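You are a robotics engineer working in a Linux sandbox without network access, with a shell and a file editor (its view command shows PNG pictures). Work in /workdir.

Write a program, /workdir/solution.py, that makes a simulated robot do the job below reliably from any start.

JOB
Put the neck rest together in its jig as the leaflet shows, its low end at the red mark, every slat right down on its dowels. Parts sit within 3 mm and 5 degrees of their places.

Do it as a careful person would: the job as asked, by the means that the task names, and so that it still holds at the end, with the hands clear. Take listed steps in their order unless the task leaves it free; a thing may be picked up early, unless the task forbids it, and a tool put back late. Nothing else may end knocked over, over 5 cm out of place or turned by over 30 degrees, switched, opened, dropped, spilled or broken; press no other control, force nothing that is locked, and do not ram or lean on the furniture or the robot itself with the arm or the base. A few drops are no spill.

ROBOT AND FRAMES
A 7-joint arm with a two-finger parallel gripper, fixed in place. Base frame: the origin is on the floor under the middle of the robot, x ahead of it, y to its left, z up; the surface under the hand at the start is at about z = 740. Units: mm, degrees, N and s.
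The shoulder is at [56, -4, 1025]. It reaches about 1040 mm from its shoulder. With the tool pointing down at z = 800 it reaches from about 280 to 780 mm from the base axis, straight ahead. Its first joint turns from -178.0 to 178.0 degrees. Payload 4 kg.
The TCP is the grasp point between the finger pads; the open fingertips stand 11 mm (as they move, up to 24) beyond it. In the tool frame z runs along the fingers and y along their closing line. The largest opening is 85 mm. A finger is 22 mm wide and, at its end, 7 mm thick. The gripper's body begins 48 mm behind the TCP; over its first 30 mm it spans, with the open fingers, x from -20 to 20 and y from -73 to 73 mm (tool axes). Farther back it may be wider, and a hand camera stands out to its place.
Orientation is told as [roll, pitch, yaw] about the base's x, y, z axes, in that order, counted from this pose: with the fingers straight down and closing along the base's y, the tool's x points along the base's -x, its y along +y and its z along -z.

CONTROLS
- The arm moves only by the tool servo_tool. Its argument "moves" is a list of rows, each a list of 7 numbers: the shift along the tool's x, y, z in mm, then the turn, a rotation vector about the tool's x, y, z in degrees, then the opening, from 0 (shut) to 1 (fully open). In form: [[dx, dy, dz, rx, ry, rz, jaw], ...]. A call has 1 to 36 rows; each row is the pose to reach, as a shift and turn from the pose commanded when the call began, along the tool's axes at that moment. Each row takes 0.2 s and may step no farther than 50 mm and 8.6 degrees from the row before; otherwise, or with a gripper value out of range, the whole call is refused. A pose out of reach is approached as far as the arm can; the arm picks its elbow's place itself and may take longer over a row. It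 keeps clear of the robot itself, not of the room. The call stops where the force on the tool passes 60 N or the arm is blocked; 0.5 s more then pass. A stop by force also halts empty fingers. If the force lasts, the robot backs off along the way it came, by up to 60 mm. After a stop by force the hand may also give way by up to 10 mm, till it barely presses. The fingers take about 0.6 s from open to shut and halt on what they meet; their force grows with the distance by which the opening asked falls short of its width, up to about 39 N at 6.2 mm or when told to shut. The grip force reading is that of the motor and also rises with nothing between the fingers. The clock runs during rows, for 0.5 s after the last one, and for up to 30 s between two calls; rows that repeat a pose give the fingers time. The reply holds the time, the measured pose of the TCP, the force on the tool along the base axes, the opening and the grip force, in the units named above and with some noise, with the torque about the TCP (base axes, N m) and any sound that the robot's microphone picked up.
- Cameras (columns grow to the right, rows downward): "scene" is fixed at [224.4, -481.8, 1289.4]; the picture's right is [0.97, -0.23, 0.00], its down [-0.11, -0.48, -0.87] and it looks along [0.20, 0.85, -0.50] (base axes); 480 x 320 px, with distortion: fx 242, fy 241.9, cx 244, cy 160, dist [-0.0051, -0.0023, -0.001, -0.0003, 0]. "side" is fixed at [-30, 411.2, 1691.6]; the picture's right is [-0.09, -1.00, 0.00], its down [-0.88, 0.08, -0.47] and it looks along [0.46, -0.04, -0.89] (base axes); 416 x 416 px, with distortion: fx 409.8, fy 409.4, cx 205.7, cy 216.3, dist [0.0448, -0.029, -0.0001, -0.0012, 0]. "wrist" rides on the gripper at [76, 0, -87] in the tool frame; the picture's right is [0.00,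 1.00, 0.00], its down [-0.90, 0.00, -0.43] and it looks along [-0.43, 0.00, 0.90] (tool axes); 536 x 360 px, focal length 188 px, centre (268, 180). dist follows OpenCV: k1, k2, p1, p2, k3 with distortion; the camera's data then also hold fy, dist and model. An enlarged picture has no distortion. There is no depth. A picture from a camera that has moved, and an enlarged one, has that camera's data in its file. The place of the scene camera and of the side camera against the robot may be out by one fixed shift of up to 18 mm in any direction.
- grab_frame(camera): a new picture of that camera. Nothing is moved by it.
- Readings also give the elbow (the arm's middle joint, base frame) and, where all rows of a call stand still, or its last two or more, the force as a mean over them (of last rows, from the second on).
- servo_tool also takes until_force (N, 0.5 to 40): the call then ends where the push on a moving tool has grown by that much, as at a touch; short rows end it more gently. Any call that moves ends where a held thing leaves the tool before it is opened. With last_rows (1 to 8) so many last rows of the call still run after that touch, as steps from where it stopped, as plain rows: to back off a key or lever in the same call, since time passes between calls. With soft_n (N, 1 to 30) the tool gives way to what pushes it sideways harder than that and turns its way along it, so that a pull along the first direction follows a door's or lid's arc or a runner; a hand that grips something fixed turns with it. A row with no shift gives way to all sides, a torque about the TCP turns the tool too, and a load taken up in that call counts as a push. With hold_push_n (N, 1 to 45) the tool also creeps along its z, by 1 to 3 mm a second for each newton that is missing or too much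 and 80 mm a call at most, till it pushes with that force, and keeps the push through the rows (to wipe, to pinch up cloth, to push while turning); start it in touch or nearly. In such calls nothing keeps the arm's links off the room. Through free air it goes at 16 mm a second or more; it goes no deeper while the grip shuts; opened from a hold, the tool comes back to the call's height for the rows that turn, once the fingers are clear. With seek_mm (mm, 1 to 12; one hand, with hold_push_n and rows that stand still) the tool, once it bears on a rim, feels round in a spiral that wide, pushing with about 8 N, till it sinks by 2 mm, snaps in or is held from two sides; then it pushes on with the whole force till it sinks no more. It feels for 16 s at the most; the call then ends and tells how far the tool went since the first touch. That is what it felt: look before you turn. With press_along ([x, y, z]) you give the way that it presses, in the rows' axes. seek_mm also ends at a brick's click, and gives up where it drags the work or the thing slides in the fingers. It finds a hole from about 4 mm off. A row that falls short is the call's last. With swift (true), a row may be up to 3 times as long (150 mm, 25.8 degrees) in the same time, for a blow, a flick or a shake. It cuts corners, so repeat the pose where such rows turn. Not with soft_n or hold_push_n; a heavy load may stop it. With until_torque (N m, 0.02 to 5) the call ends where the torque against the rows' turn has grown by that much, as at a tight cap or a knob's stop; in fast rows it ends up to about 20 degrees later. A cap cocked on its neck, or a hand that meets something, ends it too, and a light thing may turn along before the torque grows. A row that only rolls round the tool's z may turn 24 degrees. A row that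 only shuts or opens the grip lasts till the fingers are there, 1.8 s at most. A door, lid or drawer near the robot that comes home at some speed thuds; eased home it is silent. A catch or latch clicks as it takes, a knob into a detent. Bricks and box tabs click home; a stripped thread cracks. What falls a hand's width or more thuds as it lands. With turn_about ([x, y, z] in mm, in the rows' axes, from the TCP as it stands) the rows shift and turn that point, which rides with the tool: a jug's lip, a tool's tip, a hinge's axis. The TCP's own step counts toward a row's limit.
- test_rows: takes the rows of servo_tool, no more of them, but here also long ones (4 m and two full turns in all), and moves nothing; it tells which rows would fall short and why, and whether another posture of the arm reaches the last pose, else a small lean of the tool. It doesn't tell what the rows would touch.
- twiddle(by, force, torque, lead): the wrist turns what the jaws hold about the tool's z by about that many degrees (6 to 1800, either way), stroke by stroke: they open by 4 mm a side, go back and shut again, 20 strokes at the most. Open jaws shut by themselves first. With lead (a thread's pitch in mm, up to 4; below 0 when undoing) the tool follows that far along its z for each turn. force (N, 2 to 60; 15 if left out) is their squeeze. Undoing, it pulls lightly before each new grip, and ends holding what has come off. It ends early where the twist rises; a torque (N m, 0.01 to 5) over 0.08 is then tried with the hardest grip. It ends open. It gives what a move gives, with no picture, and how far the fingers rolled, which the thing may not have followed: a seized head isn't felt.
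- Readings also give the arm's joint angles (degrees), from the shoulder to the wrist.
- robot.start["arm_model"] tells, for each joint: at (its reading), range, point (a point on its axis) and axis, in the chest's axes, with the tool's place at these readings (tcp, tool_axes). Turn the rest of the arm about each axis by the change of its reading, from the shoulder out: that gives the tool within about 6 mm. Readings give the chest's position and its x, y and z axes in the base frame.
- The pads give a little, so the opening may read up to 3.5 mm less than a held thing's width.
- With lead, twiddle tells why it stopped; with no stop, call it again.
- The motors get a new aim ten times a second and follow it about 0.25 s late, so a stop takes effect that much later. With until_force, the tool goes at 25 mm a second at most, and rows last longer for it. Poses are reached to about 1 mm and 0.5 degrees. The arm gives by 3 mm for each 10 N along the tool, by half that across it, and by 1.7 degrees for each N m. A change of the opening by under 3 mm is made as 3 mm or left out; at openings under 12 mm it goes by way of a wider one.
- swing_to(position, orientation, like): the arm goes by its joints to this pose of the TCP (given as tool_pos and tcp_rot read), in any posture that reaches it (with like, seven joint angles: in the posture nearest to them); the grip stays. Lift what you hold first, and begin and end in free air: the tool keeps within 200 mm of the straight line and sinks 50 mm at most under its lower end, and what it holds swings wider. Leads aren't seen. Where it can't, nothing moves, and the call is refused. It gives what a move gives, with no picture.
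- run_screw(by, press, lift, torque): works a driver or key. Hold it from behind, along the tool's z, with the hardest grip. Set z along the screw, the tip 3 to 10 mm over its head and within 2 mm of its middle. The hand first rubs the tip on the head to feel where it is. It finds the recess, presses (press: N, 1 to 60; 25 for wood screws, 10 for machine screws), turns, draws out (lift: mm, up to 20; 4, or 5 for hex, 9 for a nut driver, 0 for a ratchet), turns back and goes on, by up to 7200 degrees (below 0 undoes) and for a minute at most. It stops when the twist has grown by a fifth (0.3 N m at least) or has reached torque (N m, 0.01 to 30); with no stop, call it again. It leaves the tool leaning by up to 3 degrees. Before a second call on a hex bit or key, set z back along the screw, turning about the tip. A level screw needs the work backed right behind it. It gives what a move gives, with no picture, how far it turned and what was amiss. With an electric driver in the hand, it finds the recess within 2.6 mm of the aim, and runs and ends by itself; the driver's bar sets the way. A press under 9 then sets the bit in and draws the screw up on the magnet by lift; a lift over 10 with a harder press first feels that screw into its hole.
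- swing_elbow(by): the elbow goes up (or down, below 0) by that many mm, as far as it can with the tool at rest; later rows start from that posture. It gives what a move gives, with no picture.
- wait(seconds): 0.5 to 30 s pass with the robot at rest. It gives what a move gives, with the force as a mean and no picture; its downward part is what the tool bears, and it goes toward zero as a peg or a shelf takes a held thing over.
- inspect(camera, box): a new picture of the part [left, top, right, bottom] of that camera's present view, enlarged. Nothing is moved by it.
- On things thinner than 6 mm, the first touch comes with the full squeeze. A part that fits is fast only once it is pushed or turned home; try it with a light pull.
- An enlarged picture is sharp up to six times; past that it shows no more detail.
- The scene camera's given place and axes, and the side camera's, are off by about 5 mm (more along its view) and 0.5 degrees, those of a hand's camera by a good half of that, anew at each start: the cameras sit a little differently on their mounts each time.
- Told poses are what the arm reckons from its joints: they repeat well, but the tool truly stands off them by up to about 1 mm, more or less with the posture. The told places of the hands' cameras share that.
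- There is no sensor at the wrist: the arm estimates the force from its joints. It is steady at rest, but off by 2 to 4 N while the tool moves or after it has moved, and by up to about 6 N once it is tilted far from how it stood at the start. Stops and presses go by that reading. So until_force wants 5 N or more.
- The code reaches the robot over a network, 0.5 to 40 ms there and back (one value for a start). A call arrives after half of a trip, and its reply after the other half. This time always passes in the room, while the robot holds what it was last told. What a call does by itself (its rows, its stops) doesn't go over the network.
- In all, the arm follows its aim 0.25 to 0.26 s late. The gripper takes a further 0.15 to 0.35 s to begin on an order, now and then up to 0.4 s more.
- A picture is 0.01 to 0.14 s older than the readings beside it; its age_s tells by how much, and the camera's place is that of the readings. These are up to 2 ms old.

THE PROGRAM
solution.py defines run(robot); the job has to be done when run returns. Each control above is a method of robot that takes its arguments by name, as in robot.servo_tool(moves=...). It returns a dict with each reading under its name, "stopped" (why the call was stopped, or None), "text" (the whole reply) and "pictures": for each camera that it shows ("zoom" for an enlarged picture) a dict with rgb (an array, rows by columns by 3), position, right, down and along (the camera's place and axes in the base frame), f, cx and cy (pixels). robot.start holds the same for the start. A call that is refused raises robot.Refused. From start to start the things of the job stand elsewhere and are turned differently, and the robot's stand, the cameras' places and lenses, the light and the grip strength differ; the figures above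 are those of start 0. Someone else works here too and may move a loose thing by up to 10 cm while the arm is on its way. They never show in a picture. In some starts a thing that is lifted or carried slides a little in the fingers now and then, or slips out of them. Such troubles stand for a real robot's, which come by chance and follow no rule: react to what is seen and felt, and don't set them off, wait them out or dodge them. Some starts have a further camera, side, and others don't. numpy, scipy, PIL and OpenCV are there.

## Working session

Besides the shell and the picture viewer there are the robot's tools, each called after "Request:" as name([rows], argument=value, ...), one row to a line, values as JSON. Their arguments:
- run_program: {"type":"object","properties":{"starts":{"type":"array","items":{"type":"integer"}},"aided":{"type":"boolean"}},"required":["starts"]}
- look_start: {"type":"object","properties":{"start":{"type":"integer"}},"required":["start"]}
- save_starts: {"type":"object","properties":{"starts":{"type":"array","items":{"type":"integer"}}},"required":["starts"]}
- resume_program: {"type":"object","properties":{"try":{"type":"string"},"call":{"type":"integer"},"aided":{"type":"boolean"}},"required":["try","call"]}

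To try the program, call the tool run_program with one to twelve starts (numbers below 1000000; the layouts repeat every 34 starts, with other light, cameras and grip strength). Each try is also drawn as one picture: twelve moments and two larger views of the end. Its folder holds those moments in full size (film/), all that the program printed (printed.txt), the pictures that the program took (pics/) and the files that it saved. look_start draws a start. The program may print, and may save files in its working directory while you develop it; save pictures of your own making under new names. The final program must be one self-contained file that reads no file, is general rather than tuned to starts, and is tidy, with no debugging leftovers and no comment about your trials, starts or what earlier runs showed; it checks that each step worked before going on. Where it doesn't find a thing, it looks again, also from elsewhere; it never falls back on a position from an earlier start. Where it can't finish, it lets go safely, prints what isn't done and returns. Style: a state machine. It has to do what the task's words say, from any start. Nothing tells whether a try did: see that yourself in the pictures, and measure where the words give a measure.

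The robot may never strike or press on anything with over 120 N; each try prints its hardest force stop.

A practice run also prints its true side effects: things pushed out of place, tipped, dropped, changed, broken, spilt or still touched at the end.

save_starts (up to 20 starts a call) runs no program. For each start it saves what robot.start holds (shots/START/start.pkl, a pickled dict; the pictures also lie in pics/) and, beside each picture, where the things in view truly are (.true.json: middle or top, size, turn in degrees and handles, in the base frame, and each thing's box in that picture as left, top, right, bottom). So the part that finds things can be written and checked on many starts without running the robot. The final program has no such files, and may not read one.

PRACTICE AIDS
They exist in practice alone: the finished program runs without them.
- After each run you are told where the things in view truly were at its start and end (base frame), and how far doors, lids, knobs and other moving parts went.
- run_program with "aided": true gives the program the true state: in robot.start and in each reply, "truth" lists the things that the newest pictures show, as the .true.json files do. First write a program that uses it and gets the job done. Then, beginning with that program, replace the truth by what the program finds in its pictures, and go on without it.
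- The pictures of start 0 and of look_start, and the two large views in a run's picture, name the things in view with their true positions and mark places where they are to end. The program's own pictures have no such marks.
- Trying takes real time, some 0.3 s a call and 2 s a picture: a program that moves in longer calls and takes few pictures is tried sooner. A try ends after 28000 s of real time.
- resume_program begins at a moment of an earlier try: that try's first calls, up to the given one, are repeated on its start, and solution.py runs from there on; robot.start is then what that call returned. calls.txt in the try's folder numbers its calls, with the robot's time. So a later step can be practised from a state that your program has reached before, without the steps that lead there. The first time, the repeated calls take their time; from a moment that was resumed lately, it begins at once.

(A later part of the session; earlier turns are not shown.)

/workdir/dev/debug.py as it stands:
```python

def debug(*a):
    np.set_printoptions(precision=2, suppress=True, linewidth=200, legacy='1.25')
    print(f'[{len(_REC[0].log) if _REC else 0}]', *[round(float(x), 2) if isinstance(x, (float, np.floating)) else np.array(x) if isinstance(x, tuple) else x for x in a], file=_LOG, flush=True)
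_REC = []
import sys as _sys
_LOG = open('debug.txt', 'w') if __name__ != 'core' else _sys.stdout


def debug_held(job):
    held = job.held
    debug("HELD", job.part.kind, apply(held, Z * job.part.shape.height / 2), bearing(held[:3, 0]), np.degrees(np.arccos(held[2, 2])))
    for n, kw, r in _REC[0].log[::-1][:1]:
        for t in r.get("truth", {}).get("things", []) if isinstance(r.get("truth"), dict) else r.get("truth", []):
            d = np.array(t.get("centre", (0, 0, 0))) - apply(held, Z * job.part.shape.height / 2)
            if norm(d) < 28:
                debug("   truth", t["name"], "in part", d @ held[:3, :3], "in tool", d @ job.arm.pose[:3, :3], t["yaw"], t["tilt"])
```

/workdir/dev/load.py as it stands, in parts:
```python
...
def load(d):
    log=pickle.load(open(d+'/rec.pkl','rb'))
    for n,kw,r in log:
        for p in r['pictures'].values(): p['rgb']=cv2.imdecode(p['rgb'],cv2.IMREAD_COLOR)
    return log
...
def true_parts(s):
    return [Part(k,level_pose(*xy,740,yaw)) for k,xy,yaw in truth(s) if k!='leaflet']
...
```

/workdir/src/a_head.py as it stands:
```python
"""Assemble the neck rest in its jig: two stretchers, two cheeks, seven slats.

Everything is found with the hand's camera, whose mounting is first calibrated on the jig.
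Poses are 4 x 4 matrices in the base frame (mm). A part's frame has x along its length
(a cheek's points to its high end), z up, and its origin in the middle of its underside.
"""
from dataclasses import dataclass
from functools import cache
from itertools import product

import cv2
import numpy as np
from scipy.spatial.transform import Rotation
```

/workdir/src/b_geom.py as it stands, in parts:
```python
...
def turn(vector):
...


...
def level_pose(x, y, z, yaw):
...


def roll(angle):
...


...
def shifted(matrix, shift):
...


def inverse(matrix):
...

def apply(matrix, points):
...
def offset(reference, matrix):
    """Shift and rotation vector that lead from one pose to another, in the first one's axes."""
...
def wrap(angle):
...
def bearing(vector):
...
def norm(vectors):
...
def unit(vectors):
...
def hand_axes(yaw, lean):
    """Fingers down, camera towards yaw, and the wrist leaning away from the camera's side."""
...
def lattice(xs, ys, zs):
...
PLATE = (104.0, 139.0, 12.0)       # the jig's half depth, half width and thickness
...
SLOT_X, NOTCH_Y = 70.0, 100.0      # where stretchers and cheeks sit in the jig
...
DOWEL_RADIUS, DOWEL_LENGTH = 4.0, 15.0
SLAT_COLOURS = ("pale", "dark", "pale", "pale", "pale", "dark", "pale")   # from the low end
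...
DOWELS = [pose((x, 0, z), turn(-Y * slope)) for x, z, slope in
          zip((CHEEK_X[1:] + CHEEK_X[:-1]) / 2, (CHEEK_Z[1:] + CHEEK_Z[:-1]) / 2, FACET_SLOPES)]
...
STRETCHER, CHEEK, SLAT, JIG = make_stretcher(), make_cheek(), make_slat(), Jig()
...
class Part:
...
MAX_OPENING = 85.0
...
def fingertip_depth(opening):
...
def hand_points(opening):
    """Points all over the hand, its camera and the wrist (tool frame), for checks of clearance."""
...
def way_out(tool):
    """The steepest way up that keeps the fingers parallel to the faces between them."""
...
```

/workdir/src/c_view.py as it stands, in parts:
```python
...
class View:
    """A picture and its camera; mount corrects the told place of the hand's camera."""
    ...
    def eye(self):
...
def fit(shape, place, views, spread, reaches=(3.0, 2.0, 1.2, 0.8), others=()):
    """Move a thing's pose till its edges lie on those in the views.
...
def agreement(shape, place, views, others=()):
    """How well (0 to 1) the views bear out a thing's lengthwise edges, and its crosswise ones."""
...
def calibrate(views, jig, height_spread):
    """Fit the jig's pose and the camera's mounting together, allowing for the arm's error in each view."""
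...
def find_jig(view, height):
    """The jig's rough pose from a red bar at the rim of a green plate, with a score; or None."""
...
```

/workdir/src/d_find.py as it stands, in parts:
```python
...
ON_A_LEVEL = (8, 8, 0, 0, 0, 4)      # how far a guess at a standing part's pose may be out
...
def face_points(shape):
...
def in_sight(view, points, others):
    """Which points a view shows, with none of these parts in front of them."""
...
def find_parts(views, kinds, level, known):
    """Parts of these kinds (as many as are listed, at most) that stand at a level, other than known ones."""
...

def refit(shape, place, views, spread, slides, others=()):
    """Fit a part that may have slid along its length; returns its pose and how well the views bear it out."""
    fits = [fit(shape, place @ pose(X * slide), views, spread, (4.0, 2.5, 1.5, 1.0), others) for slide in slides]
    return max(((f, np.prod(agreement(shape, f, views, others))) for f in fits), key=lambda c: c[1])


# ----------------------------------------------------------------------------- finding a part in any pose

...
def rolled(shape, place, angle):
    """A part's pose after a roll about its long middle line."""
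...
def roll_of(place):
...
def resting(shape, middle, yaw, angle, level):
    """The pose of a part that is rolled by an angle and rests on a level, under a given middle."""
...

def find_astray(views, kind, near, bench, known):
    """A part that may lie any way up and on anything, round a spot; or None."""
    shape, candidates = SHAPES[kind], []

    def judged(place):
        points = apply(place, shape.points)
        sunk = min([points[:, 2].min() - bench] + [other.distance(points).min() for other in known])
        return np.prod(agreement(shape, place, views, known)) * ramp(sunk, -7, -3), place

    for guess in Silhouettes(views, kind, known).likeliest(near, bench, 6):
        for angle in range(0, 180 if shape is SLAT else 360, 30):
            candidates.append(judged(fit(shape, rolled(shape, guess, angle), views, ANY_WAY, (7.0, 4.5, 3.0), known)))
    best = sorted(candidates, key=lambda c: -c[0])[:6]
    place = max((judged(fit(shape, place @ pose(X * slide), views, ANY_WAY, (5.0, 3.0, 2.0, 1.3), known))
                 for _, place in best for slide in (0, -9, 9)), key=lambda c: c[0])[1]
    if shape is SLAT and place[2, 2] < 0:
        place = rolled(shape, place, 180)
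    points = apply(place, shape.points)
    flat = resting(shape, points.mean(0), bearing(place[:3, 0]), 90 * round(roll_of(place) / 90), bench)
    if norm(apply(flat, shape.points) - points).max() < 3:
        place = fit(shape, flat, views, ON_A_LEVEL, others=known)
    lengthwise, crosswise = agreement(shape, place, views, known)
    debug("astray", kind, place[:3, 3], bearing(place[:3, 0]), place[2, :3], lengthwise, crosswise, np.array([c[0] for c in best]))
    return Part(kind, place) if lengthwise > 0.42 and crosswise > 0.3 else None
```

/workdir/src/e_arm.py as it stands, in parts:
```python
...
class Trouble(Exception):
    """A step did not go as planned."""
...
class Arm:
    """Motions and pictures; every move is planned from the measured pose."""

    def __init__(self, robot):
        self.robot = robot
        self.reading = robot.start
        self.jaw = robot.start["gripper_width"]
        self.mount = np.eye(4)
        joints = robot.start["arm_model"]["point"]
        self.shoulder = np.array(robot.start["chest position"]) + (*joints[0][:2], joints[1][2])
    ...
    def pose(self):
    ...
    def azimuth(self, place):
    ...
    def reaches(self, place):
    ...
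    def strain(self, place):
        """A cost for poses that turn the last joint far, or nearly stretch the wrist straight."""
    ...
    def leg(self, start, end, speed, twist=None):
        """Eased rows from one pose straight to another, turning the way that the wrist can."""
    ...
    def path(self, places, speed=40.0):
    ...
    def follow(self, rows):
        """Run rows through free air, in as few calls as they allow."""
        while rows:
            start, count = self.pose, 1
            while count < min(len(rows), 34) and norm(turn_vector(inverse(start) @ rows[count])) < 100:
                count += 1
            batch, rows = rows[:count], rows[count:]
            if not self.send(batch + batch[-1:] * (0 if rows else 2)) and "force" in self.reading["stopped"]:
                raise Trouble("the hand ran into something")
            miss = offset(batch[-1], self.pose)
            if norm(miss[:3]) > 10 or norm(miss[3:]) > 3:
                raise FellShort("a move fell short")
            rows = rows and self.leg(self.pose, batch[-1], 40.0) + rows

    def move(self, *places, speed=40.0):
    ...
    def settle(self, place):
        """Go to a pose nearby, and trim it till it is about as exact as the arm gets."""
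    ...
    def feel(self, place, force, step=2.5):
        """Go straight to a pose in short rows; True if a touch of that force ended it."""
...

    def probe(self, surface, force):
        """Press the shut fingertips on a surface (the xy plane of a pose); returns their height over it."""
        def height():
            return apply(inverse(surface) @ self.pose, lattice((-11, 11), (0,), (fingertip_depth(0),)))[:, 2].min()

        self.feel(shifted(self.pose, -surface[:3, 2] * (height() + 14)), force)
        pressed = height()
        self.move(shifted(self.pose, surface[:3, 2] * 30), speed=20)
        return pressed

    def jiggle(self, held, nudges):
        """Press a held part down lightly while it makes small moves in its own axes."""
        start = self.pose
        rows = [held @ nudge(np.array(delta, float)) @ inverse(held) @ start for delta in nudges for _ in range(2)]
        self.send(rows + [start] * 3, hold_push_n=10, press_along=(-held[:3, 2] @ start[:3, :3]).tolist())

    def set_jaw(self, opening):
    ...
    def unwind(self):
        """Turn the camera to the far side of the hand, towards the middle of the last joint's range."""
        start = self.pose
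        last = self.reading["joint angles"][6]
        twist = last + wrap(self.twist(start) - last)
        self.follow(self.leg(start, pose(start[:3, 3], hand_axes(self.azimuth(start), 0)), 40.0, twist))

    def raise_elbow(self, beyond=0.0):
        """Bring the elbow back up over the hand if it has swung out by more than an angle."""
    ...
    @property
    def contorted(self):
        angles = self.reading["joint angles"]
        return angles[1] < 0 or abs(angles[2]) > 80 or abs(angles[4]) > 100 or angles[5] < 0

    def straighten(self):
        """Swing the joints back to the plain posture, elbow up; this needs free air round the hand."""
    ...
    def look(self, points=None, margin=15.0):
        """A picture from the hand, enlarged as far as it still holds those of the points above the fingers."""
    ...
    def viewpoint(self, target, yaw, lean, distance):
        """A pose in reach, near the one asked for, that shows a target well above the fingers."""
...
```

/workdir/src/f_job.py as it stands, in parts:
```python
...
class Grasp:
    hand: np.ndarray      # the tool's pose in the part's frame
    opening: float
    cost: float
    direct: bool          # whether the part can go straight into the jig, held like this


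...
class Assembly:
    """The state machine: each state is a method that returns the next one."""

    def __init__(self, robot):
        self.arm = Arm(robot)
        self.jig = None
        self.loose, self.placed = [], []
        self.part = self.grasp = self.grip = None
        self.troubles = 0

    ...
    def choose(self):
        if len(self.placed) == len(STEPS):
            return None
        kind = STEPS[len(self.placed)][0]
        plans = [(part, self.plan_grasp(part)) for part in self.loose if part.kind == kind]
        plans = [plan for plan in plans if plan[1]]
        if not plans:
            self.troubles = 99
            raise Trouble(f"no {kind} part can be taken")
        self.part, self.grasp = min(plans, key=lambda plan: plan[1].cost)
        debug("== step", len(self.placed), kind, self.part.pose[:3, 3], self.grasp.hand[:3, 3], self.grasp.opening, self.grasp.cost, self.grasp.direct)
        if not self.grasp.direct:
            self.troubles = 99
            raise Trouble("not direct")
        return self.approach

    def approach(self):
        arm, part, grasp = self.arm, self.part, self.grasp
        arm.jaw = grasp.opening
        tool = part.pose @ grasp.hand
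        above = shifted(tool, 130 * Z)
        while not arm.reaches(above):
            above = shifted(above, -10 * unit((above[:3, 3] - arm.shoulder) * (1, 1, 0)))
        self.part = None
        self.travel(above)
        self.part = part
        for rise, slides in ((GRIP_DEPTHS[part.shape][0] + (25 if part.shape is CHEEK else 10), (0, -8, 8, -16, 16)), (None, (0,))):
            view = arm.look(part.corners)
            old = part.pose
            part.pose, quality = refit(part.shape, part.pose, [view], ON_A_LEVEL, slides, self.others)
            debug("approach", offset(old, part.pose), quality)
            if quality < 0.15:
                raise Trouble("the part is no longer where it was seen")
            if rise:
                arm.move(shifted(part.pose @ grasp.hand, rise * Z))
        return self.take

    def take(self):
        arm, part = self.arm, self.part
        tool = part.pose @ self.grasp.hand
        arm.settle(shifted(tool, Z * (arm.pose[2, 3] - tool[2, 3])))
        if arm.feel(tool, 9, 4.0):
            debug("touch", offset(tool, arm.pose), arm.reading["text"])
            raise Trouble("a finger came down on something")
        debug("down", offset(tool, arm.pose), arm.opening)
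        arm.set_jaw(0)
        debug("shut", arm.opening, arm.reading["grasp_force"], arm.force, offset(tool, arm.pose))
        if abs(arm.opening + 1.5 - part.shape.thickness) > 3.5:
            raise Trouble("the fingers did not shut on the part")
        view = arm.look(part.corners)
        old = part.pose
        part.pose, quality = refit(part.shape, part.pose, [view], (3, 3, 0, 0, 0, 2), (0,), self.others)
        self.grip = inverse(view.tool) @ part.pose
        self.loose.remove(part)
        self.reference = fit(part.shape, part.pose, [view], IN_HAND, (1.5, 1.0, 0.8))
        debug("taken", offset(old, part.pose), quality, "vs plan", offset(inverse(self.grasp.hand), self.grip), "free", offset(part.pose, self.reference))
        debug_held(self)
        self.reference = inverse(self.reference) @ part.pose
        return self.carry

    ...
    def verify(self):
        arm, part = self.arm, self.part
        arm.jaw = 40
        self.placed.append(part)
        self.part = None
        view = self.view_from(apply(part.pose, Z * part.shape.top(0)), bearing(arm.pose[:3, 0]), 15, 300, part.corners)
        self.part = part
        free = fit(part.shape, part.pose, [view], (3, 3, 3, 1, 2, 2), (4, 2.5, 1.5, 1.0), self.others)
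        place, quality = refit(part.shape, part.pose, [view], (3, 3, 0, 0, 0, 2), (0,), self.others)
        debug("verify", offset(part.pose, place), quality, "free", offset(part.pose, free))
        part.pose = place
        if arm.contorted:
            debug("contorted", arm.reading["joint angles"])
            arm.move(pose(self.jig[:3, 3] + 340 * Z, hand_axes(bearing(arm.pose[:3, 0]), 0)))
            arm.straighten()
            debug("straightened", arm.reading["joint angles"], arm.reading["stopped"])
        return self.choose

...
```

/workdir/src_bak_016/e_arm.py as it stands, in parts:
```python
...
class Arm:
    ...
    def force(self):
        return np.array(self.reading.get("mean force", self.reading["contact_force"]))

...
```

```bash
cd /workdir && rm src/f_job.py && cat > src/f_plan.py <<'P'
# ----------------------------------------------------------------------------- ways to hold a part

LEAN = 18.0        # the hand's usual lean, which gives its camera a good view of a held part
DETOUR = 15.0      # the cost of each time that a part has to be put down and taken anew


@dataclass(eq=False)
class Grasp:
    hand: np.ndarray       # the tool's pose in the part's frame
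    width: float           # of the wood between the fingers
    taken_at: float        # the part's roll when it is taken
    left_at: float         # and when it is put down
    cost: float
    direct: bool = False   # whether the part can go straight into the jig, held like this
    opening: float = 0.0


def face_grasps(shape, taken_at, left_at, xs, depths, detours):
    """Grasps across a part, from over the long face that is up at a given roll."""
    for x, depth, yaw, lean in product(xs, depths, (0, 180), (LEAN, 10, 2, 25, 32, 40, 48)):
        width, height = (shape.top(x + 11), shape.thickness) if taken_at % 180 else (shape.thickness, shape.top(x))
        axes, middle = hand_axes(yaw, lean), (width if taken_at % 180 else height) / 2
        tip = Z * (height / 2 - depth + 11 * np.sin(np.radians(lean)))
        hand = pose((x, 0, middle)) @ roll(-taken_at) @ pose(tip - axes[:, 2] * fingertip_depth(width), axes)
        direct = not detours and abs(x - xs[0]) < 40
        cost = abs(lean - LEAN) / 5 + abs(x - xs[0]) / 8 + (depths[0] - depth) / 3
        yield Grasp(hand, width, taken_at, left_at, cost + DETOUR * max(detours, not direct), direct)


def handle_grasps(shape, handles, width):
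    """Grasps by a horn or dowel of a part that lies on its side; a quarter turn then stands it up."""
    for handle, side, slant, yaw in product(handles, (-1, 1), (65, 72, 55, 45, 30), (-90, 90)):
        axes = turn(-X * side * slant) @ hand_axes(yaw, 0)
        across, up = 1.8 + 11 * np.cos(np.radians(slant)), 1.8 + 11 * np.sin(np.radians(slant))
        tip = np.array([0, side * (across - shape.thickness / 2), up])
        yield Grasp(handle @ pose(tip - axes[:, 2] * fingertip_depth(width), axes), width, 90 * side, 0,
                    DETOUR + abs(slant - 65) / 5)


def list_grasps(shape):
    """All ways to take a part, the best first. One that is the wrong way up is left tilted, to tip over."""
    xs = shape.grip_x + np.array([0, -12, 12, -35, 35, -60, 60, -85, 85])
    depths = {STRETCHER: (20, 16, 12), CHEEK: (37, 31, 25), SLAT: (13, 9.5, 6.5)}[shape]
    grasps = list(face_grasps(shape, 0, 0, xs, depths, 0))
    for side in (-1, 1):
        if shape is SLAT:
            grasps += face_grasps(shape, 90 * side, 50 * side, xs[:5], (14,), 1)
        else:
            grasps += face_grasps(shape, 90 * side, 90 * side, (14, -22, -59) if shape is CHEEK else xs[:7], (14, 9), 2)
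            grasps += face_grasps(shape, 180, 140 * side, xs[:5], (14,), 3)
    if shape is STRETCHER:
        grasps += handle_grasps(shape, [pose((x, 0, 14)) for x in (-117.75, 117.75)], 14.5)
    if shape is CHEEK:
        grasps += handle_grasps(shape, DOWELS[4:2:-1], 2 * DOWEL_RADIUS)
    return sorted(grasps, key=lambda grasp: grasp.cost)


GRASPS = {shape: list_grasps(shape) for shape in (STRETCHER, CHEEK, SLAT)}

# ----------------------------------------------------------------------------- the bench and what is on it

STEPS = ([("stretcher", level_pose(x, 0, 0, 90)) for x in (SLOT_X, -SLOT_X)]
         + [("cheek", level_pose(0, y, 0, 0)) for y in (-NOTCH_Y, NOTCH_Y)]
         + [(colour, dowel @ level_pose(0, 0, 0, 90)) for colour, dowel in zip(SLAT_COLOURS, DOWELS)])
HALF_TURN = level_pose(0, 0, 0, 180)


class Skyline:
    """A map of how high things stand on the bench, each of them grown by a margin."""

    CELL, CELLS = 5.0, 480

    def __init__(self, things, bench):
        heights = np.full((self.CELLS, self.CELLS), bench, np.float32)
        points = np.vstack([thing.points for thing in things])
        np.maximum.at(heights, self.cells(points), points[:, 2])
        self.heights = cv2.dilate(heights, cv2.getStructuringElement(cv2.MORPH_ELLIPSE, (9, 9)))

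    def cells(self, points):
        cells = np.clip(np.round(points[..., :2] / self.CELL + self.CELLS / 2), 0, self.CELLS - 1).astype(int)
        return cells[..., 0], cells[..., 1]

    def gap(self, points):
        """The least height of a set of points over what is under them."""
        return (points[..., 2] - self.heights[self.cells(points)]).min(-1)


class Bench:
    """What is known of the jig and the parts, and the plans that follow from it."""

    def __init__(self, arm, jig):
        self.arm, self.jig = arm, jig
        self.level, self.facing = jig[2, 3] - PLATE[2], bearing(jig[:3, 0])
        self.loose, self.placed = [], [None] * len(STEPS)

    @property
    def step(self):
        return self.placed.index(None)

    @property
    def missing(self):
        """The kinds of the parts whose whereabouts are unknown."""
        kinds = [kind for (kind, _), part in zip(STEPS, self.placed) if part is None]
        for part in self.loose:
            kinds.remove(part.kind)
        return kinds

    @property
    def uncovered(self):
        """The parts that carry no other."""
        layers = [[part for part in self.placed[a:b] if part] for a, b in ((4, None), (2, 4), (0, 2))]
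        return self.loose + next(filter(None, layers), [])

    def things(self, but=None):
        return [Part("jig", self.jig)] + [part for part in self.loose + self.placed if part and part is not but]

    def forget(self, part):
        self.loose = [other for other in self.loose if other is not part]
        self.placed = [None if other is part else other for other in self.placed]

    def stands(self, part):
        return part.pose[2, 2] > 0.999 and abs(part.pose[2, 3] - self.level) < 1

    def at_leaflet(self, points):
        """Which points lie in the room behind the jig that is left to the leaflet."""
        x, y, z = np.moveaxis(apply(inverse(self.jig), points), -1, 0)
        return (x > 155 + 0.36 * (z + PLATE[2])) & (abs(y) < 340) & (z < 270)

    def room(self, points, things):
        """The least distance from some points to these things; far below 0 if they meet bench or leaflet."""
        if points[:, 2].min() < self.level + 0.8 or self.at_leaflet(points).any():
            return -99.0
        return min(thing.distance(points).min() for thing in things)

    def seats(self):
        """The poses that put the next part in its place, going by the parts that carry it."""
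        kind, place = STEPS[self.step]
        if kind == "cheek":
            far, near = (max((apply(part.pose, X * x) for x in (-NOTCH_Y, NOTCH_Y)),
                             key=lambda p: place[1, 3] * apply(inverse(self.jig), p)[1]) for part in self.placed[:2])
            return [level_pose(*((far + near) / 2)[:2], self.jig[2, 3], bearing(far - near))]
        seat = self.jig @ place
        if kind != "stretcher":
            right, left = (cheek.pose @ DOWELS[self.step - 4] for cheek in self.placed[2:4])
            along = unit(left[:3, 3] - right[:3, 3])
            across = unit(np.cross(left[:3, 2] + right[:3, 2], along))
            seat = pose((left[:3, 3] + right[:3, 3]) / 2, np.column_stack([along, across, np.cross(along, across)]))
        return [seat, seat @ HALF_TURN]

    def seat_for(self, hand):
        """The seat that suits the arm best with the hand so placed on the part; None if none is in reach."""
        seats = [seat for seat in self.seats() if all(self.arm.reaches(seat @ pose(Z * z) @ hand) for z in (0, 45))]
        return min(seats, key=lambda seat: self.arm.strain(seat @ hand), default=None)

    def seated(self, part):
        """Whether a part seems to lie in the next seat."""
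        return any(norm(apply(seat, part.shape.points) - part.points).max() < 3.5 for seat in self.seats())

    def plan_grasp(self, part, things, shunned=()):
        """The best way to take a part that the arm's reach and the things round it allow; or None."""
        best = None
        for grasp in GRASPS[part.shape]:
            if best and grasp.cost > best.cost:
                break
            tool, level = part.pose @ grasp.hand, (part.pose @ roll(-grasp.taken_at))[2, 2]
            if level < 0.6 or not (self.arm.reaches(tool) and self.arm.reaches(shifted(tool, 50 * Z))):
                continue
            seat = self.seat_for(grasp.hand) if grasp.direct else None
            cost = grasp.cost + self.arm.strain(tool) + 10 * (1 - level) + 4 * sum(h is grasp.hand for h in shunned)
            cost += DETOUR * grasp.direct if seat is None else self.arm.strain(seat @ grasp.hand)
            if best and cost > best.cost or self.room(apply(tool, hand_points(grasp.width)), things) == -99:
                continue
            for margin in (5.0, 4.0, 3.0, 2.0):
                points = apply(tool, hand_points(grasp.width + 2 * margin))
                points = np.vstack([points + way_out(tool) * rise for rise in (0, 15, 40)])
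                room = min(self.room(points, things), part.distance(points).min() + 3)
                if room > margin - 0.5:
                    break
            cost += 5 - margin + 4 * max(1.5 - room, 0)
            if room > -2 and (best is None or cost < best.cost):
                best = replace(grasp, cost=cost, direct=seat is not None, opening=grasp.width + 2 * margin)
        return best

    def free_spot(self, part, grasp):
        """Where to put a held part down: in the hand's reach, and best so that it is easy to take again."""
        things = self.things(but=part)
        skyline, spots = Skyline(things, self.level), []
        shifts = apply(self.jig, lattice(range(-150, 106, 15), range(-555, 556, 15), (0,))) * (1, 1, 0)
        for yaw in range(0, 360, 30):
            place = resting(part.shape, np.zeros(3), self.facing + yaw, grasp.left_at, self.level)
            points = shifts[:, None] + apply(place, part.shape.points)
            free = (skyline.gap(points) > -0.5) & ~self.at_leaflet(points).any(1)
            free &= (apply(inverse(self.jig), points)[..., 0] > -170).all(1)
            spots += [shifted(place, shift) for shift in shifts[free]]
        spots.sort(key=lambda s: norm(s[:3, 3] - part.pose[:3, 3]) + 2 * norm(s[:3, 3] - self.jig[:3, 3]))
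        rated = []
        for spot in spots:
            tool = spot @ grasp.hand
            if not (self.arm.reaches(tool) and self.arm.reaches(shifted(tool, 80 * Z))):
                continue
            if self.room(apply(tool, hand_points(grasp.width + 8)), things) > 8:
                then = self.plan_grasp(Part(part.kind, spot), things)
                rated.append(((then.cost if then else 99) + self.arm.strain(tool) + 0.05 * len(rated), spot))
                if len(rated) > 15 and min(r[0] for r in rated) < grasp.cost - 3 or len(rated) > 80:
                    break
        if not rated:
            raise Trouble("there is no free spot for the part")
        return min(rated, key=lambda r: r[0])[1]

    def route(self, goal, points, part, speed):
        """Rows for the lowest clear way to a pose, for these points of the hand and the part in it, if any."""
        start, arm = self.arm.pose, self.arm
        stops, ahead = [start, goal], apply(inverse(self.jig), start[:3, 3])[0]
        if part and ahead > 20 and norm(goal[:2, 3] - start[:2, 3]) > 100:
            stops.insert(1, shifted(start, -self.jig[:3, 0] * ahead))
        rows, skyline = [start] + arm.path(stops, speed), Skyline(self.things(but=part), self.level)
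        heights = np.array([row[2, 3] + max(12 - skyline.gap(apply(row, points)), 0) for row in rows])
        apart = abs(np.subtract.outer(*[np.arange(len(rows))] * 2))
        heights = (heights - 20 * np.maximum(apart - 1, 0)).max(1)
        heights = np.minimum(np.maximum.accumulate(heights), np.maximum.accumulate(heights[::-1])[::-1])
        rows = [shifted(row, Z * (height - row[2, 3])) for row, height in zip(rows, heights)]
        return arm.leg(start, rows[0], speed) + rows + arm.leg(rows[-1], goal, speed)
P
cat > src/g_job.py <<'P'
# ----------------------------------------------------------------------------- the job

BENCH_LEVEL = 740.0                   # roughly, till the jig has been touched
CALIBRATION_VIEWS = ((0, 35, 270), (-85, 20, 300), (-70, -5, 290), (0, -10, 290), (70, -5, 290), (85, 20, 300),
                     (0, 10, 230))    # yaw, lean and distance
SURVEY = [[(40, 430), (40, 270)], [(40, -270), (40, -430)], [(140, 500), (140, 350)], [(140, -350), (140, -500)],
          [(-40, 560), (-40, 200)], [(-40, -200), (-40, -560)], [(0, -90), (0, 90)]]   # pairs of spots by the jig
INSERTION = {STRETCHER: (30, 17, -2), CHEEK: (46, 34, -2), SLAT: (34, 21, 7.5)}   # heights: hover, entry, end
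JIGGLE = [(x, y, 0, 0, 0, yaw) for x, y, yaw in ((1.5, 0, 0), (3, 0, 0), (-1.5, 0, 0), (-3, 0, 0), (0, 2, 0),
                                                  (0, -2, 0), (0, 0, 1), (0, 0, -1))]
SEEN = 0.15                           # the least agreement of a picture with a part's pose
MAX_TROUBLES = 8                      # for one step


class Assembly:
    """The state machine: each state is a method that returns the next one."""

    def __init__(self, robot):
        self.arm, self.bench = Arm(robot), None
        self.part = self.grasp = self.seat = None    # what is being handled, how, and where it is to go
        self.grip = None                             # the part's pose in the tool's frame, while it is held
        self.tried, self.presses, self.troubles = [], 0, 0

    # -- the hand and what it holds

    @property
    def held(self):
        return self.arm.pose @ self.grip

    @property
    def holding(self):
        return self.grip is not None and self.arm.opening > self.grasp.width - 5

    @property
    def others(self):
        return self.bench.things(but=self.part)

    def travel(self, goal):
        arm, points, part, speed = self.arm, hand_points(round(self.arm.opening)), None, 40.0
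        if self.grip is not None:
            points = np.vstack([points, apply(self.grip, self.part.shape.points)])
            part, speed = self.part, 20.0 if self.part.shape is CHEEK else 25.0
        arm.raise_elbow(beyond=35)
        for _ in range(3):
            try:
                return arm.follow(self.bench.route(goal, points, part, speed))
            except FellShort:
                debug("fell short", arm.reading["text"].replace("\n", " | "))
                arm.raise_elbow()
        raise Trouble("the arm cannot get there")

    def view_from(self, target, yaw, lean, distance, points):
        self.travel(self.arm.viewpoint(target, yaw, lean, distance))
        return self.arm.look(points)

    def clear_of_part(self, tool):
        """The first pose on the way out from a grasp at which the fingers could shut over the part."""
        for rise in range(20, 90, 3):
            place = shifted(tool, way_out(tool) * rise)
            if self.part.distance(apply(place, hand_points(0))).min() > 10:
                break
        return place

    def check_grip(self):
        """See whether the part has slid in the fingers; a plain sinking is likelier than any other shift."""
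        if not self.holding:
            raise Trouble("the part is no longer in the fingers")
        shape, view = self.part.shape, self.arm.look(apply(self.held, self.part.shape.points))
        before = view.tool @ self.grip
        sunk, quality = refit(shape, before, [view], (0, 0, 3, 0, 0, 0), [-Z * z for z in (0, 4, 8)])
        free, better = refit(shape, sunk, [view], (6, 0.3, 3, 0.3, 4, 0.4), [X * x for x in (0, -8, 8)])
        place = free if better > quality + 0.1 else sunk
        debug("in hand", offset(before, sunk)[:3], quality, offset(before, free), better, self.arm.opening)
        if max(quality, better) > SEEN and norm(apply(place, shape.points) - apply(before, shape.points)).max() > 1.5:
            self.grip = inverse(view.tool) @ place
        debug_held(self)

    def let_go(self, slack):
        self.grip = None
        self.arm.set_jaw(self.arm.opening + slack)
        self.arm.move(self.clear_of_part(self.arm.pose), speed=15)

    # -- finding things

    def rediscover(self, views, kind, near):
        """Look in these views for a part that may lie any way round a spot."""
        bench, known = self.bench, self.bench.things()
        found = find_parts(views, [kind], bench.level, known) + [find_astray(views, kind, near, bench.level, known)]
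        found = [part for part in found if part and not bench.at_leaflet(part.middle - 60 * bench.jig[:3, 0])]
        debug("rediscover", kind, [(p.middle, roll_of(p.pose), agreement(p.shape, p.pose, views, known)) for p in found])
        if found:
            bench.loose.append(max(found, key=lambda part: np.prod(agreement(part.shape, part.pose, views, known))))

    def review(self, views, parts):
        """Bring these parts' poses up to date, as far as the views show them, and seek those that are gone."""
        bench = self.bench
        for part in parts:
            others, face = bench.things(but=part), apply(part.pose, face_points(part.shape))
            if sum(in_sight(view, face + 30 * Z * (part is self.part), others).mean() > 0.7 for view in views) < 2:
                continue
            place = confirm(views, part.shape, part.pose, bench.level, others)
            debug("review", part.kind, part.middle, place is not None and offset(part.pose, place))
            if place is not None and part in bench.loose:
                part.pose = place
            elif place is None or norm(apply(place, part.shape.points) - part.points).max() > 4:
                bench.forget(part)
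                self.rediscover(views, part.kind, part.middle)

    # -- states

    def locate_jig(self):
        """Find the jig, calibrate the hand's camera on it, and touch it for its height."""
        arm, level = self.arm, BENCH_LEVEL + PLATE[2]
        arm.unwind()
        views = [View(picture, opening=MAX_OPENING if name == "wrist" else None)
                 for name, picture in arm.robot.start["pictures"].items()]
        sightings = sorted(filter(None, (find_jig(view, level) for view in views)), key=lambda found: -found[1])
        spots = [(place[:3, 3], bearing(place[:3, 0]), 330) for place, _ in sightings]
        spots += [(turn(Z * yaw) @ (600, 0, level), yaw, 450) for yaw in (0, -35, 35, -70, 70)]
        for spot, yaw, distance in spots:
            arm.move(arm.viewpoint(spot, yaw, 15, distance))
            views = [arm.look()]
            sighting = find_jig(views[0], level)
            if sighting:
                break
        else:
            raise Trouble("the jig is nowhere in sight")
        jig = fit(JIG, sighting[0], views, (20, 20, 0, 0, 0, 8), (20, 14, 10, 6, 4))
        for yaw, lean, distance in CALIBRATION_VIEWS:
            arm.move(arm.viewpoint(jig[:3, 3], bearing(jig[:3, 0]) + yaw, lean, distance))
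            views.append(arm.look(apply(jig, JIG.points)))
        jig, arm.mount = calibrate(views, jig, 50)
        debug("jig0", jig[:3, 3], bearing(jig[:3, 0]), offset(np.eye(4), arm.mount), agreement(JIG, jig, views), arm.reading["joint angles"])
        if min(agreement(JIG, jig, views)) < 0.3:
            raise Trouble("the pictures of the jig do not agree")
        arm.jaw = 0
        arm.move(jig @ pose(45 * Z, hand_axes(0, LEAN)))
        arm.probe(jig, 8)
        jig = shifted(jig, Z * arm.tip_height(jig))
        arm.move(shifted(arm.pose, 30 * Z), speed=20)
        jig, arm.mount = calibrate(views, jig, 0.1)
        self.bench, arm.jaw = Bench(arm, jig), 40
        debug("jig", jig[:3, 3], self.bench.facing, offset(np.eye(4), arm.mount), agreement(JIG, jig, views))
        return self.survey

    def survey(self):
        """Look along the bench till every part is accounted for."""
        bench = self.bench
        for spots in SURVEY:
            if not bench.missing:
                break
            views = [self.view_from(apply(bench.jig, (x, y, 0)), bench.facing, 15, 500,
                                    apply(bench.jig, lattice((x - 220, x + 230), (y - 240, y + 240), (0, 60))))
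                     for x, y in spots]
            bench.loose += [part for part in find_parts(views, bench.missing, bench.level, bench.things())
                            if not bench.at_leaflet(part.middle - 20 * bench.jig[:3, 0])]
            for kind in set(bench.missing) if self.troubles else ():
                self.rediscover(views, kind, apply(bench.jig, (*np.mean(spots, 0), 0)))
        debug("survey", [(p.kind, apply(inverse(bench.jig), p.pose[:3, 3]).round().tolist()) for p in bench.loose], bench.missing)
        return self.choose

    def choose(self):
        """Pick the part for the next step, and the way to take it; one that has gone astray comes first."""
        arm, bench = self.arm, self.bench
        self.part = None
        if arm.contorted:
            debug("contorted", arm.reading["joint angles"])
            self.travel(pose(bench.jig[:3, 3] + 300 * Z, hand_axes(bearing(arm.pose[:3, 0]), 0)))
            arm.straighten()
            debug("straightened", arm.reading["joint angles"], arm.reading["stopped"])
        if None not in bench.placed:
            return self.check_all
        kind = STEPS[bench.step][0]
        parts = [part for part in bench.loose if part.kind == kind]
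        for part in parts:
            if bench.seated(part) and self.presses < 2:
                self.part, self.grasp = part, GRASPS[part.shape][0]
                return self.revisit
        plans = [(part, bench.plan_grasp(part, bench.things(but=part), self.tried)) for part in parts]
        plans = [(part, grasp) for part, grasp in plans if grasp]
        if not plans:
            raise Trouble(f"no {kind} part can be taken" if parts else f"no {kind} part is to be seen")
        self.part, self.grasp = min(plans, key=lambda plan: plan[1].cost + 99 * bench.stands(plan[0])
                                    + norm(plan[0].middle - bench.jig[:3, 3]) / 100)
        debug("== step", bench.step, kind, self.part.pose[:3, 3], "roll", roll_of(self.part.pose), "hand", self.grasp.hand[:3, 3], self.grasp.hand[:3, 2], self.grasp.opening, self.grasp.cost, self.grasp.direct, self.grasp.taken_at, self.grasp.left_at)
        return self.approach

    def approach(self):
        """Come over the part in two stages, with a fresh look at it after each."""
        arm, part, hand = self.arm, self.part, self.grasp.hand
        arm.jaw = self.grasp.opening
        backs = [part.pose @ hand @ pose(-Z * back) for back in range(130, 0, -10)]
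        goal = next(filter(arm.reaches, backs), backs[-1])
        for slides in ((0, -8, 8, -16, 16), (0,)):
            self.travel(goal)
            place, quality = refit(part.shape, part.pose, [arm.look(part.points)], ON_A_LEVEL,
                                   [X * x for x in slides], self.others)
            debug("approach", offset(part.pose, place), quality, arm.reading["joint angles"])
            if quality < SEEN:
                raise Trouble("the part is no longer where it was seen")
            part.pose = place
            goal = self.clear_of_part(place @ hand)
        arm.settle(goal)
        return self.take

    def take(self):
        arm, part, grasp = self.arm, self.part, self.grasp
        self.tried.append(grasp.hand)
        tool = part.pose @ grasp.hand
        if arm.feel(tool, 9, 4.0):
            raise Trouble("a finger came down on something")
        debug("down", offset(tool, arm.pose), arm.opening)
        arm.set_jaw(0)
        debug("shut", arm.opening, arm.reading["grasp_force"], offset(tool, arm.pose))
        if abs(arm.opening + 1 - grasp.width) > 4:
            raise Trouble("the fingers did not shut on the part")
        view = arm.look(part.points)
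        place, quality = refit(part.shape, part.pose, [view], (3, 3, 0, 0, 0, 2), others=self.others)
        debug("taken", offset(part.pose, place), quality)
        if grasp.direct and quality < 0.7 * SEEN:
            raise Trouble("the part does not lie in the fingers as planned")
        self.grip, self.presses = inverse(view.tool) @ (place if quality > SEEN else part.pose), 0
        debug_held(self)
        arm.move(shifted(arm.pose, way_out(arm.pose) * 16), speed=12)
        self.seat = self.bench.seat_for(grasp.hand) if grasp.direct else None
        return self.put_down if self.seat is None else self.insert

    def insert(self):
        """Carry the part over its seat and lower it in by feel, jiggling it if it hangs up."""
        arm, seat = self.arm, self.seat
        hover, entry, end = INSERTION[self.part.shape]

        def over_seat(height):
            return seat @ pose(Z * height) @ inverse(self.grip)

        def short_by():
            return offset(seat, self.held)[2] - max(end, 0)

        self.travel(over_seat(hover))
        for tolerance in (2.5, 2.5, 8.0):
            self.check_grip()
            arm.settle(over_seat(entry))
            touched = arm.feel(over_seat(end), 10)
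            debug("insert", touched, offset(seat, self.held), arm.reading["contact_force"], arm.reading["joint angles"])
            if short_by() > 1.5:
                arm.jiggle(self.held, JIGGLE)
                debug("jiggled", offset(seat, self.held), arm.reading["contact_force"], arm.reading["stopped"])
                self.check_grip()
            if short_by() < tolerance:
                self.part.pose = seat
                self.let_go(4 if self.part.shape is SLAT else 8)
                return self.press
            arm.move(over_seat(hover), speed=12)
        raise Trouble("the part does not go into its place")

    def revisit(self):
        """Go back to a part that lies in its seat already."""
        self.part.pose = self.seat = self.bench.seat_for(self.grasp.hand)
        if self.seat is None:
            raise Trouble("the seat is out of reach")
        self.travel(self.clear_of_part(self.seat @ self.grasp.hand))
        return self.press

    def press(self):
        """Push a stretcher or slat home with the shut fingers, which also tells whether it is right down."""
        arm, shape = self.arm, self.part.shape
        self.presses += 1
        if shape is not CHEEK:
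            top = self.seat @ pose(Z * shape.height)
            arm.set_jaw(0)
            arm.probe(top, 15)
            debug("pressed", arm.tip_height(top))
            if arm.tip_height(top) > 2:
                arm.jiggle(top, JIGGLE)
                debug("pressed again", arm.tip_height(top))
            height = arm.tip_height(top)
            arm.move(shifted(arm.pose, top[:3, 2] * 30), speed=20)
            if abs(height) > 2.5:
                raise Trouble("the part is not right down in its place")
        return self.verify

    def verify(self):
        """See that the part sits in its place, and note just where, for the parts that go on it."""
        arm, bench, part = self.arm, self.bench, self.part
        arm.jaw = 40
        view = self.view_from(part.middle, bearing(arm.pose[:3, 0]), 15, 300, part.points)
        place, quality = refit(part.shape, part.pose, [view], (3, 3, 0, 0, 0, 2), others=self.others)
        debug("verify", offset(part.pose, place), quality)
        if quality < SEEN or norm(apply(place, part.shape.points) - part.points).max() > 3.5:
            raise Trouble("the part is not seen in its place")
        part.pose = place
        bench.loose.remove(part)
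        bench.placed[bench.step] = part
        self.tried, self.presses, self.troubles = [], 0, 0
        return self.choose

    def put_down(self):
        """Set the held part down on a free spot, from where it can be taken in a better way."""
        arm, part = self.arm, self.part
        part.pose = self.held
        spot = self.bench.free_spot(part, self.grasp)
        debug("put down at", apply(inverse(self.bench.jig), spot[:3, 3]), bearing(spot[:3, 0]) - self.bench.facing, roll_of(spot))
        self.travel(shifted(spot @ inverse(self.grip), 20 * Z))
        self.check_grip()
        arm.feel(shifted(spot @ inverse(self.grip), -2 * Z), 7)
        debug("set", offset(spot, self.held), arm.reading["joint angles"])
        debug_held(self)
        part.pose, self.tried = spot, []
        self.let_go(6)
        arm.move(arm.pose @ pose(-30 * Z))
        return self.search

    def search(self):
        """Look from three sides round the part that was handled last, and note what has changed there."""
        bench = self.bench
        spot = (self.part.middle if self.part else bench.jig[:3, 3]) * (1, 1, 0) + Z * (bench.level + 20)
        self.arm.jaw = 40
        views = [self.view_from(spot, self.arm.azimuth(pose(spot)) + yaw, lean, 400,
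                                spot + lattice((-190, 190), (-190, 190), (0, 60)))
                 for yaw, lean in ((0, 15), (-55, 25), (55, 25))]
        self.review(views, sorted(bench.uncovered, key=lambda part: (part is not self.part, norm(part.middle - spot))))
        return self.survey

    def check_all(self):
        """With the hand well clear, see that every slat is still in its place."""
        bench = self.bench
        self.part, points = None, np.vstack([part.points for part in bench.placed])
        views = [self.view_from(points.mean(0), bench.facing + yaw, 20, 360, points) for yaw in (-50, 50)]
        self.review(views, bench.uncovered)
        if None in bench.placed:
            raise Trouble("a slat has left its place")
        return None

    def recover(self):
        """Get the hand free after a trouble, then look anew."""
        arm = self.arm
        if self.bench is None:
            return self.locate_jig
        if self.holding:
            return self.put_down
        if self.grip is not None:
            self.part.pose, self.grip = self.held, None
        if arm.jaw < arm.opening:
            arm.set_jaw(arm.opening + 8)
        arm.move(shifted(arm.pose, way_out(arm.pose) * 40), speed=15)
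        return self.search

    def give_up(self):
        """Lower a held part till it rests, let go, rise, and tell what is left to do."""
        arm, placed = self.arm, self.bench.placed if self.bench else [None] * len(STEPS)
        print("Not done:", ", ".join(f"part {k + 1} ({STEPS[k][0]})" for k, part in enumerate(placed) if not part))
        if self.holding:
            lowest = apply(self.held, self.part.shape.points)[:, 2].min()
            arm.feel(shifted(arm.pose, Z * (self.bench.level - lowest)), 7)
            arm.set_jaw(arm.opening + 10)
        arm.move(shifted(arm.pose, Z * np.clip(BENCH_LEVEL + 250 - arm.pose[2, 3], 0, 150)), speed=20)
        return None

    def run(self):
        state = self.locate_jig
        while state:
            try:
                state = state()
            except (Trouble, self.arm.robot.Refused) as trouble:
                print(f"In state '{state.__name__}': {trouble}")
                debug("TROUBLE", state.__name__, trouble, self.arm.reading["text"].replace("\n", " | "))
                self.troubles += 1
                state = None if state == self.give_up else self.recover if self.troubles < MAX_TROUBLES else self.give_up


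def run(robot):
    Assembly(robot).run()
P
python3 - <<'P'
def sub(f,a,b,cnt=1):
    t=open(f).read(); assert a in t,(f,a); open(f,'w').write(t.replace(a,b,cnt))
sub('/workdir/src/a_head.py','from dataclasses import dataclass','from dataclasses import dataclass, replace')
e='/workdir/src/e_arm.py'
t=open(e).read()
i=t.index('    def probe('); j=t.index('    def jiggle(')
t=t[:i]+'''    def tip_height(self, surface):
        """The height of the shut fingertips over a surface (the xy plane of a pose)."""
        return apply(inverse(surface) @ self.pose, lattice((-11, 11), (0,), (fingertip_depth(0),)))[:, 2].min()

    def probe(self, surface, force):
        self.feel(shifted(self.pose, -surface[:3, 2] * (self.tip_height(surface) + 14)), force)

'''+t[j:]
open(e,'w').write(t)
d='/workdir/src/d_find.py'
t=open(d).read()
i=t.index('def refit('); j=t.index('# ----------------------------------------------------------------------------- finding a part in any pose')
t=t[:i]+'''def refit(shape, place, views, spread, shifts=(np.zeros(3),), others=()):
    """Fit a part from some shifts of its pose; returns the best pose and how well the views bear it out."""
    fits = [fit(shape, place @ pose(shift), views, spread, (4.0, 2.5, 1.5, 1.0), others) for shift in shifts]
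    return max(((f, np.prod(agreement(shape, f, views, others))) for f in fits), key=lambda c: c[1])


'''+t[j:]
i=t.index('    if shape is SLAT and place[2, 2] < 0:')
t=t[:i]+'''    place = confirm(views, shape, rolled(shape, place, 180 * (shape is SLAT and place[2, 2] < 0)), bench, known)
    debug("astray", kind, place is not None and (place[:3, 3], bearing(place[:3, 0]), place[2, :3]), np.array([c[0] for c in best]))
    return None if place is None else Part(kind, place)
'''
t=t.replace('''def find_astray(''','''def confirm(views, shape, place, bench, known):
    """A part's exact pose from a near one, made level if it rests on the bench; None if it isn't there."""
    place = fit(shape, place, views, (4, 4, 2, 3, 1, 2), (4.0, 2.5, 1.5, 1.0), known)
    points = apply(place, shape.points)
    flat = resting(shape, points.mean(0), bearing(place[:3, 0]), 90 * round(roll_of(place) / 90), bench)
    if norm(apply(flat, shape.points) - points).max() < 3.5:
        place = fit(shape, flat, views, ON_A_LEVEL, others=known)
    lengthwise, crosswise = agreement(shape, place, views, known)
    debug("   confirm", lengthwise, crosswise, norm(apply(flat, shape.points) - points).max())
    return place if lengthwise > 0.42 and crosswise > 0.3 else None


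def find_astray(''')
open(d,'w').write(t)
sub('/workdir/dev/debug.py','np.degrees(np.arccos(held[2, 2]))','np.degrees(np.arccos(min(held[2, 2], 1)))')
sub('/workdir/dev/debug.py','''    held = job.held
''','''    held = job.held
    if not _REC: return
''')
P
./mk.sh && cat > dev/plan_all.py <<'P'
from load import *
import time,json
class R: pass
for s in range(34):
    r=R(); r.start=pickle.load(open(f'/workdir/shots/{s}/start.pkl','rb'))
    arm=Arm(r)
    f=[find_jig(View(p,opening=85 if n=='wrist' else None),752.) for n,p in r.start['pictures'].items()]
    jig=max(filter(None,f),key=lambda f:f[1])[0]
    b=Bench(arm,jig); b.loose=true_parts(s)
    t=time.time(); out=[]
    if len(b.loose)!=11: print(s,'parts',len(b.loose))
    # viewpoints
    for yaw,lean,d in CALIBRATION_VIEWS+((0,15,330),): arm.viewpoint(jig[:3,3],b.facing+yaw,lean,d)
    for sp in SURVEY:
        for x,y in sp:
            try: arm.viewpoint(apply(jig,(x,y,0)),b.facing,15,500)
            except Trouble: out.append(f'noview{x,y}')
    while None in b.placed:
        kind=STEPS[b.step][0]
        plans=[(p,b.plan_grasp(p,b.things(but=p))) for p in b.loose if p.kind==kind]
        if not plans: out.append('missing'); break
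        ok=[p for p in plans if p[1]]
        if not ok: out.append('NONE'); part=plans[0][0]
        else:
            part,g=min(ok,key=lambda p:p[1].cost+norm(p[0].middle-jig[:3,3])/100)
            lean=np.degrees(np.arccos(-g.hand[2,2]))
            out.append(f"{lean:.0f}/{g.cost:.0f}"+('' if g.direct else '*'))
            if not g.direct:
                sp=b.free_spot(part,g); out.append(str(apply(inverse(jig),sp[:3,3])[:2].round())+str(b.plan_grasp(Part(kind,sp),b.things(but=part)).direct))
        part.pose=b.seats()[0]; b.loose.remove(part); b.placed[b.step]=part
    print(s,round(norm((jig[:3,3]-arm.shoulder)[:2])),round(wrap(b.facing-arm.azimuth(jig))),' '.join(out),f'{time.time()-t:.1f}s')
P
python3 dev/plan_all.py
```

```text
0 533 12 18/1 10/3 18/1 18/2 18/2 18/2 18/2 18/2 18/2 18/2 25/3 0.3s
1 499 -26 18/5 18/2 18/3 48/33* [ 13. 180.]True 18/2 18/3 10/4 2/5 18/3 10/3 2/5 2.0s
2 490 4 10/3 18/3 18/2 18/3 18/2 18/2 18/4 18/2 18/3 18/2 NONE 4.4s
3 536 5 18/3 10/3 18/1 18/1 18/2 18/2 18/2 18/2 18/4 18/2 18/2 0.6s
4 526 -2 18/2 18/2 18/1 18/1 18/2 18/4 18/2 18/3 18/2 18/4 18/2 1.3s
5 437 20 2/5 2/6 18/1 10/2 18/3 18/3 18/4 18/3 18/6 10/4 32/10 0.8s
6 589 8 18/2 18/2 18/1 18/0 18/2 18/2 18/2 18/2 18/4 18/2 40/20* [   0. -240.]True 2.4s
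7 412 0 10/4 10/4 10/2 10/3 18/4 18/2 18/2 18/6 18/4 18/2 18/13 3.8s
8 426 9 2/6 10/7 10/2 10/2 18/2 18/2 18/3 18/5 18/5 10/4 32/5 1.1s
9 538 -6 18/2 18/2 18/2 25/4 18/3 18/2 18/2 18/3 18/2 18/2 18/2 1.0s
10 443 19 2/5 2/5 18/2 10/2 18/2 18/3 18/3 18/6 18/3 2/5 2/5 2.3s
11 579 10 18/2 18/2 18/1 18/0 18/2 18/2 18/3 18/5 18/2 18/2 32/5 1.8s
12 488 7 18/3 18/3 18/1 10/3 18/2 18/2 18/2 18/3 18/2 18/2 18/12 3.3s
13 536 -2 18/2 10/3 18/1 48/30* [ 58. 405.]True 18/2 18/2 18/2 18/4 18/4 18/2 18/2 1.9s
14 424 15 2/6 10/7 18/3 10/3 18/3 18/3 18/3 18/3 10/4 18/2 18/2 1.9s
15 421 11 2/5 2/9 18/2 10/2 18/2 18/2 18/3 18/3 18/3 18/7 10/5 2.4s
16 479 -7 18/2 32/7 18/3 18/2 18/3 18/2 18/3 18/3 18/2 18/2 18/23 2.0s
17 581 2 18/2 18/2 18/1 40/20* [ 58. 405.]True 18/2 18/2 18/2 18/2 18/2 18/2 25/17* [  15. -255.]False 6.6s
18 441 21 2/5 2/5 18/1 10/2 18/2 18/3 18/3 18/3 18/6 10/4 10/38* [  15. -210.]True 9.5s
19 483 8 10/3 10/3 18/1 10/3 18/2 18/2 18/2 18/3 18/2 18/2 10/21 2.7s
20 478 -2 18/3 18/3 10/2 18/2 18/2 18/2 18/4 18/2 18/5 18/2 18/2 1.4s
21 576 5 18/2 18/2 18/1 18/0 18/2 18/2 18/2 18/3 18/2 18/2 18/17 3.1s
22 483 0 18/3 10/4 18/2 18/2 18/2 18/2 18/2 18/2 18/2 18/2 18/19 2.4s
23 477 6 10/3 10/4 18/2 10/2 18/2 18/2 18/3 18/2 18/4 18/2 18/2 0.4s
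24 483 9 10/3 10/3 18/1 10/2 18/2 18/2 18/3 18/3 18/2 18/3 18/2 0.3s
25 429 9 18/5 10/6 10/3 10/2 18/2 18/2 18/3 10/4 18/3 18/2 NONE 4.0s
26 545 15 10/3 10/4 18/1 18/1 18/2 18/2 18/2 10/4 18/2 18/2 NONE 10.0s
27 596 -9 18/3 18/2 25/4 32/6 18/3 18/2 18/2 18/2 18/3 18/2 40/11 0.4s
28 479 -6 18/2 18/3 10/2 18/2 18/2 18/2 18/3 18/3 10/4 18/2 18/2 0.4s
29 485 0 18/3 18/3 18/2 18/2 18/3 18/2 18/3 18/2 18/4 18/2 18/22 2.5s
30 482 2 18/2 18/2 18/2 18/2 18/2 18/2 18/3 18/2 18/5 18/2 18/2 3.1s
31 579 5 18/3 18/3 18/1 18/1 18/2 18/2 18/2 18/2 18/2 18/2 18/2 0.3s
32 546 4 10/6 10/3 18/1 18/1 18/2 18/2 18/2 18/2 25/4 18/2 NONE 6.4s
33 428 12 2/5 2/7 18/2 10/3 18/2 18/2 18/3 18/3 18/3 10/4 10/27 3.0s
```

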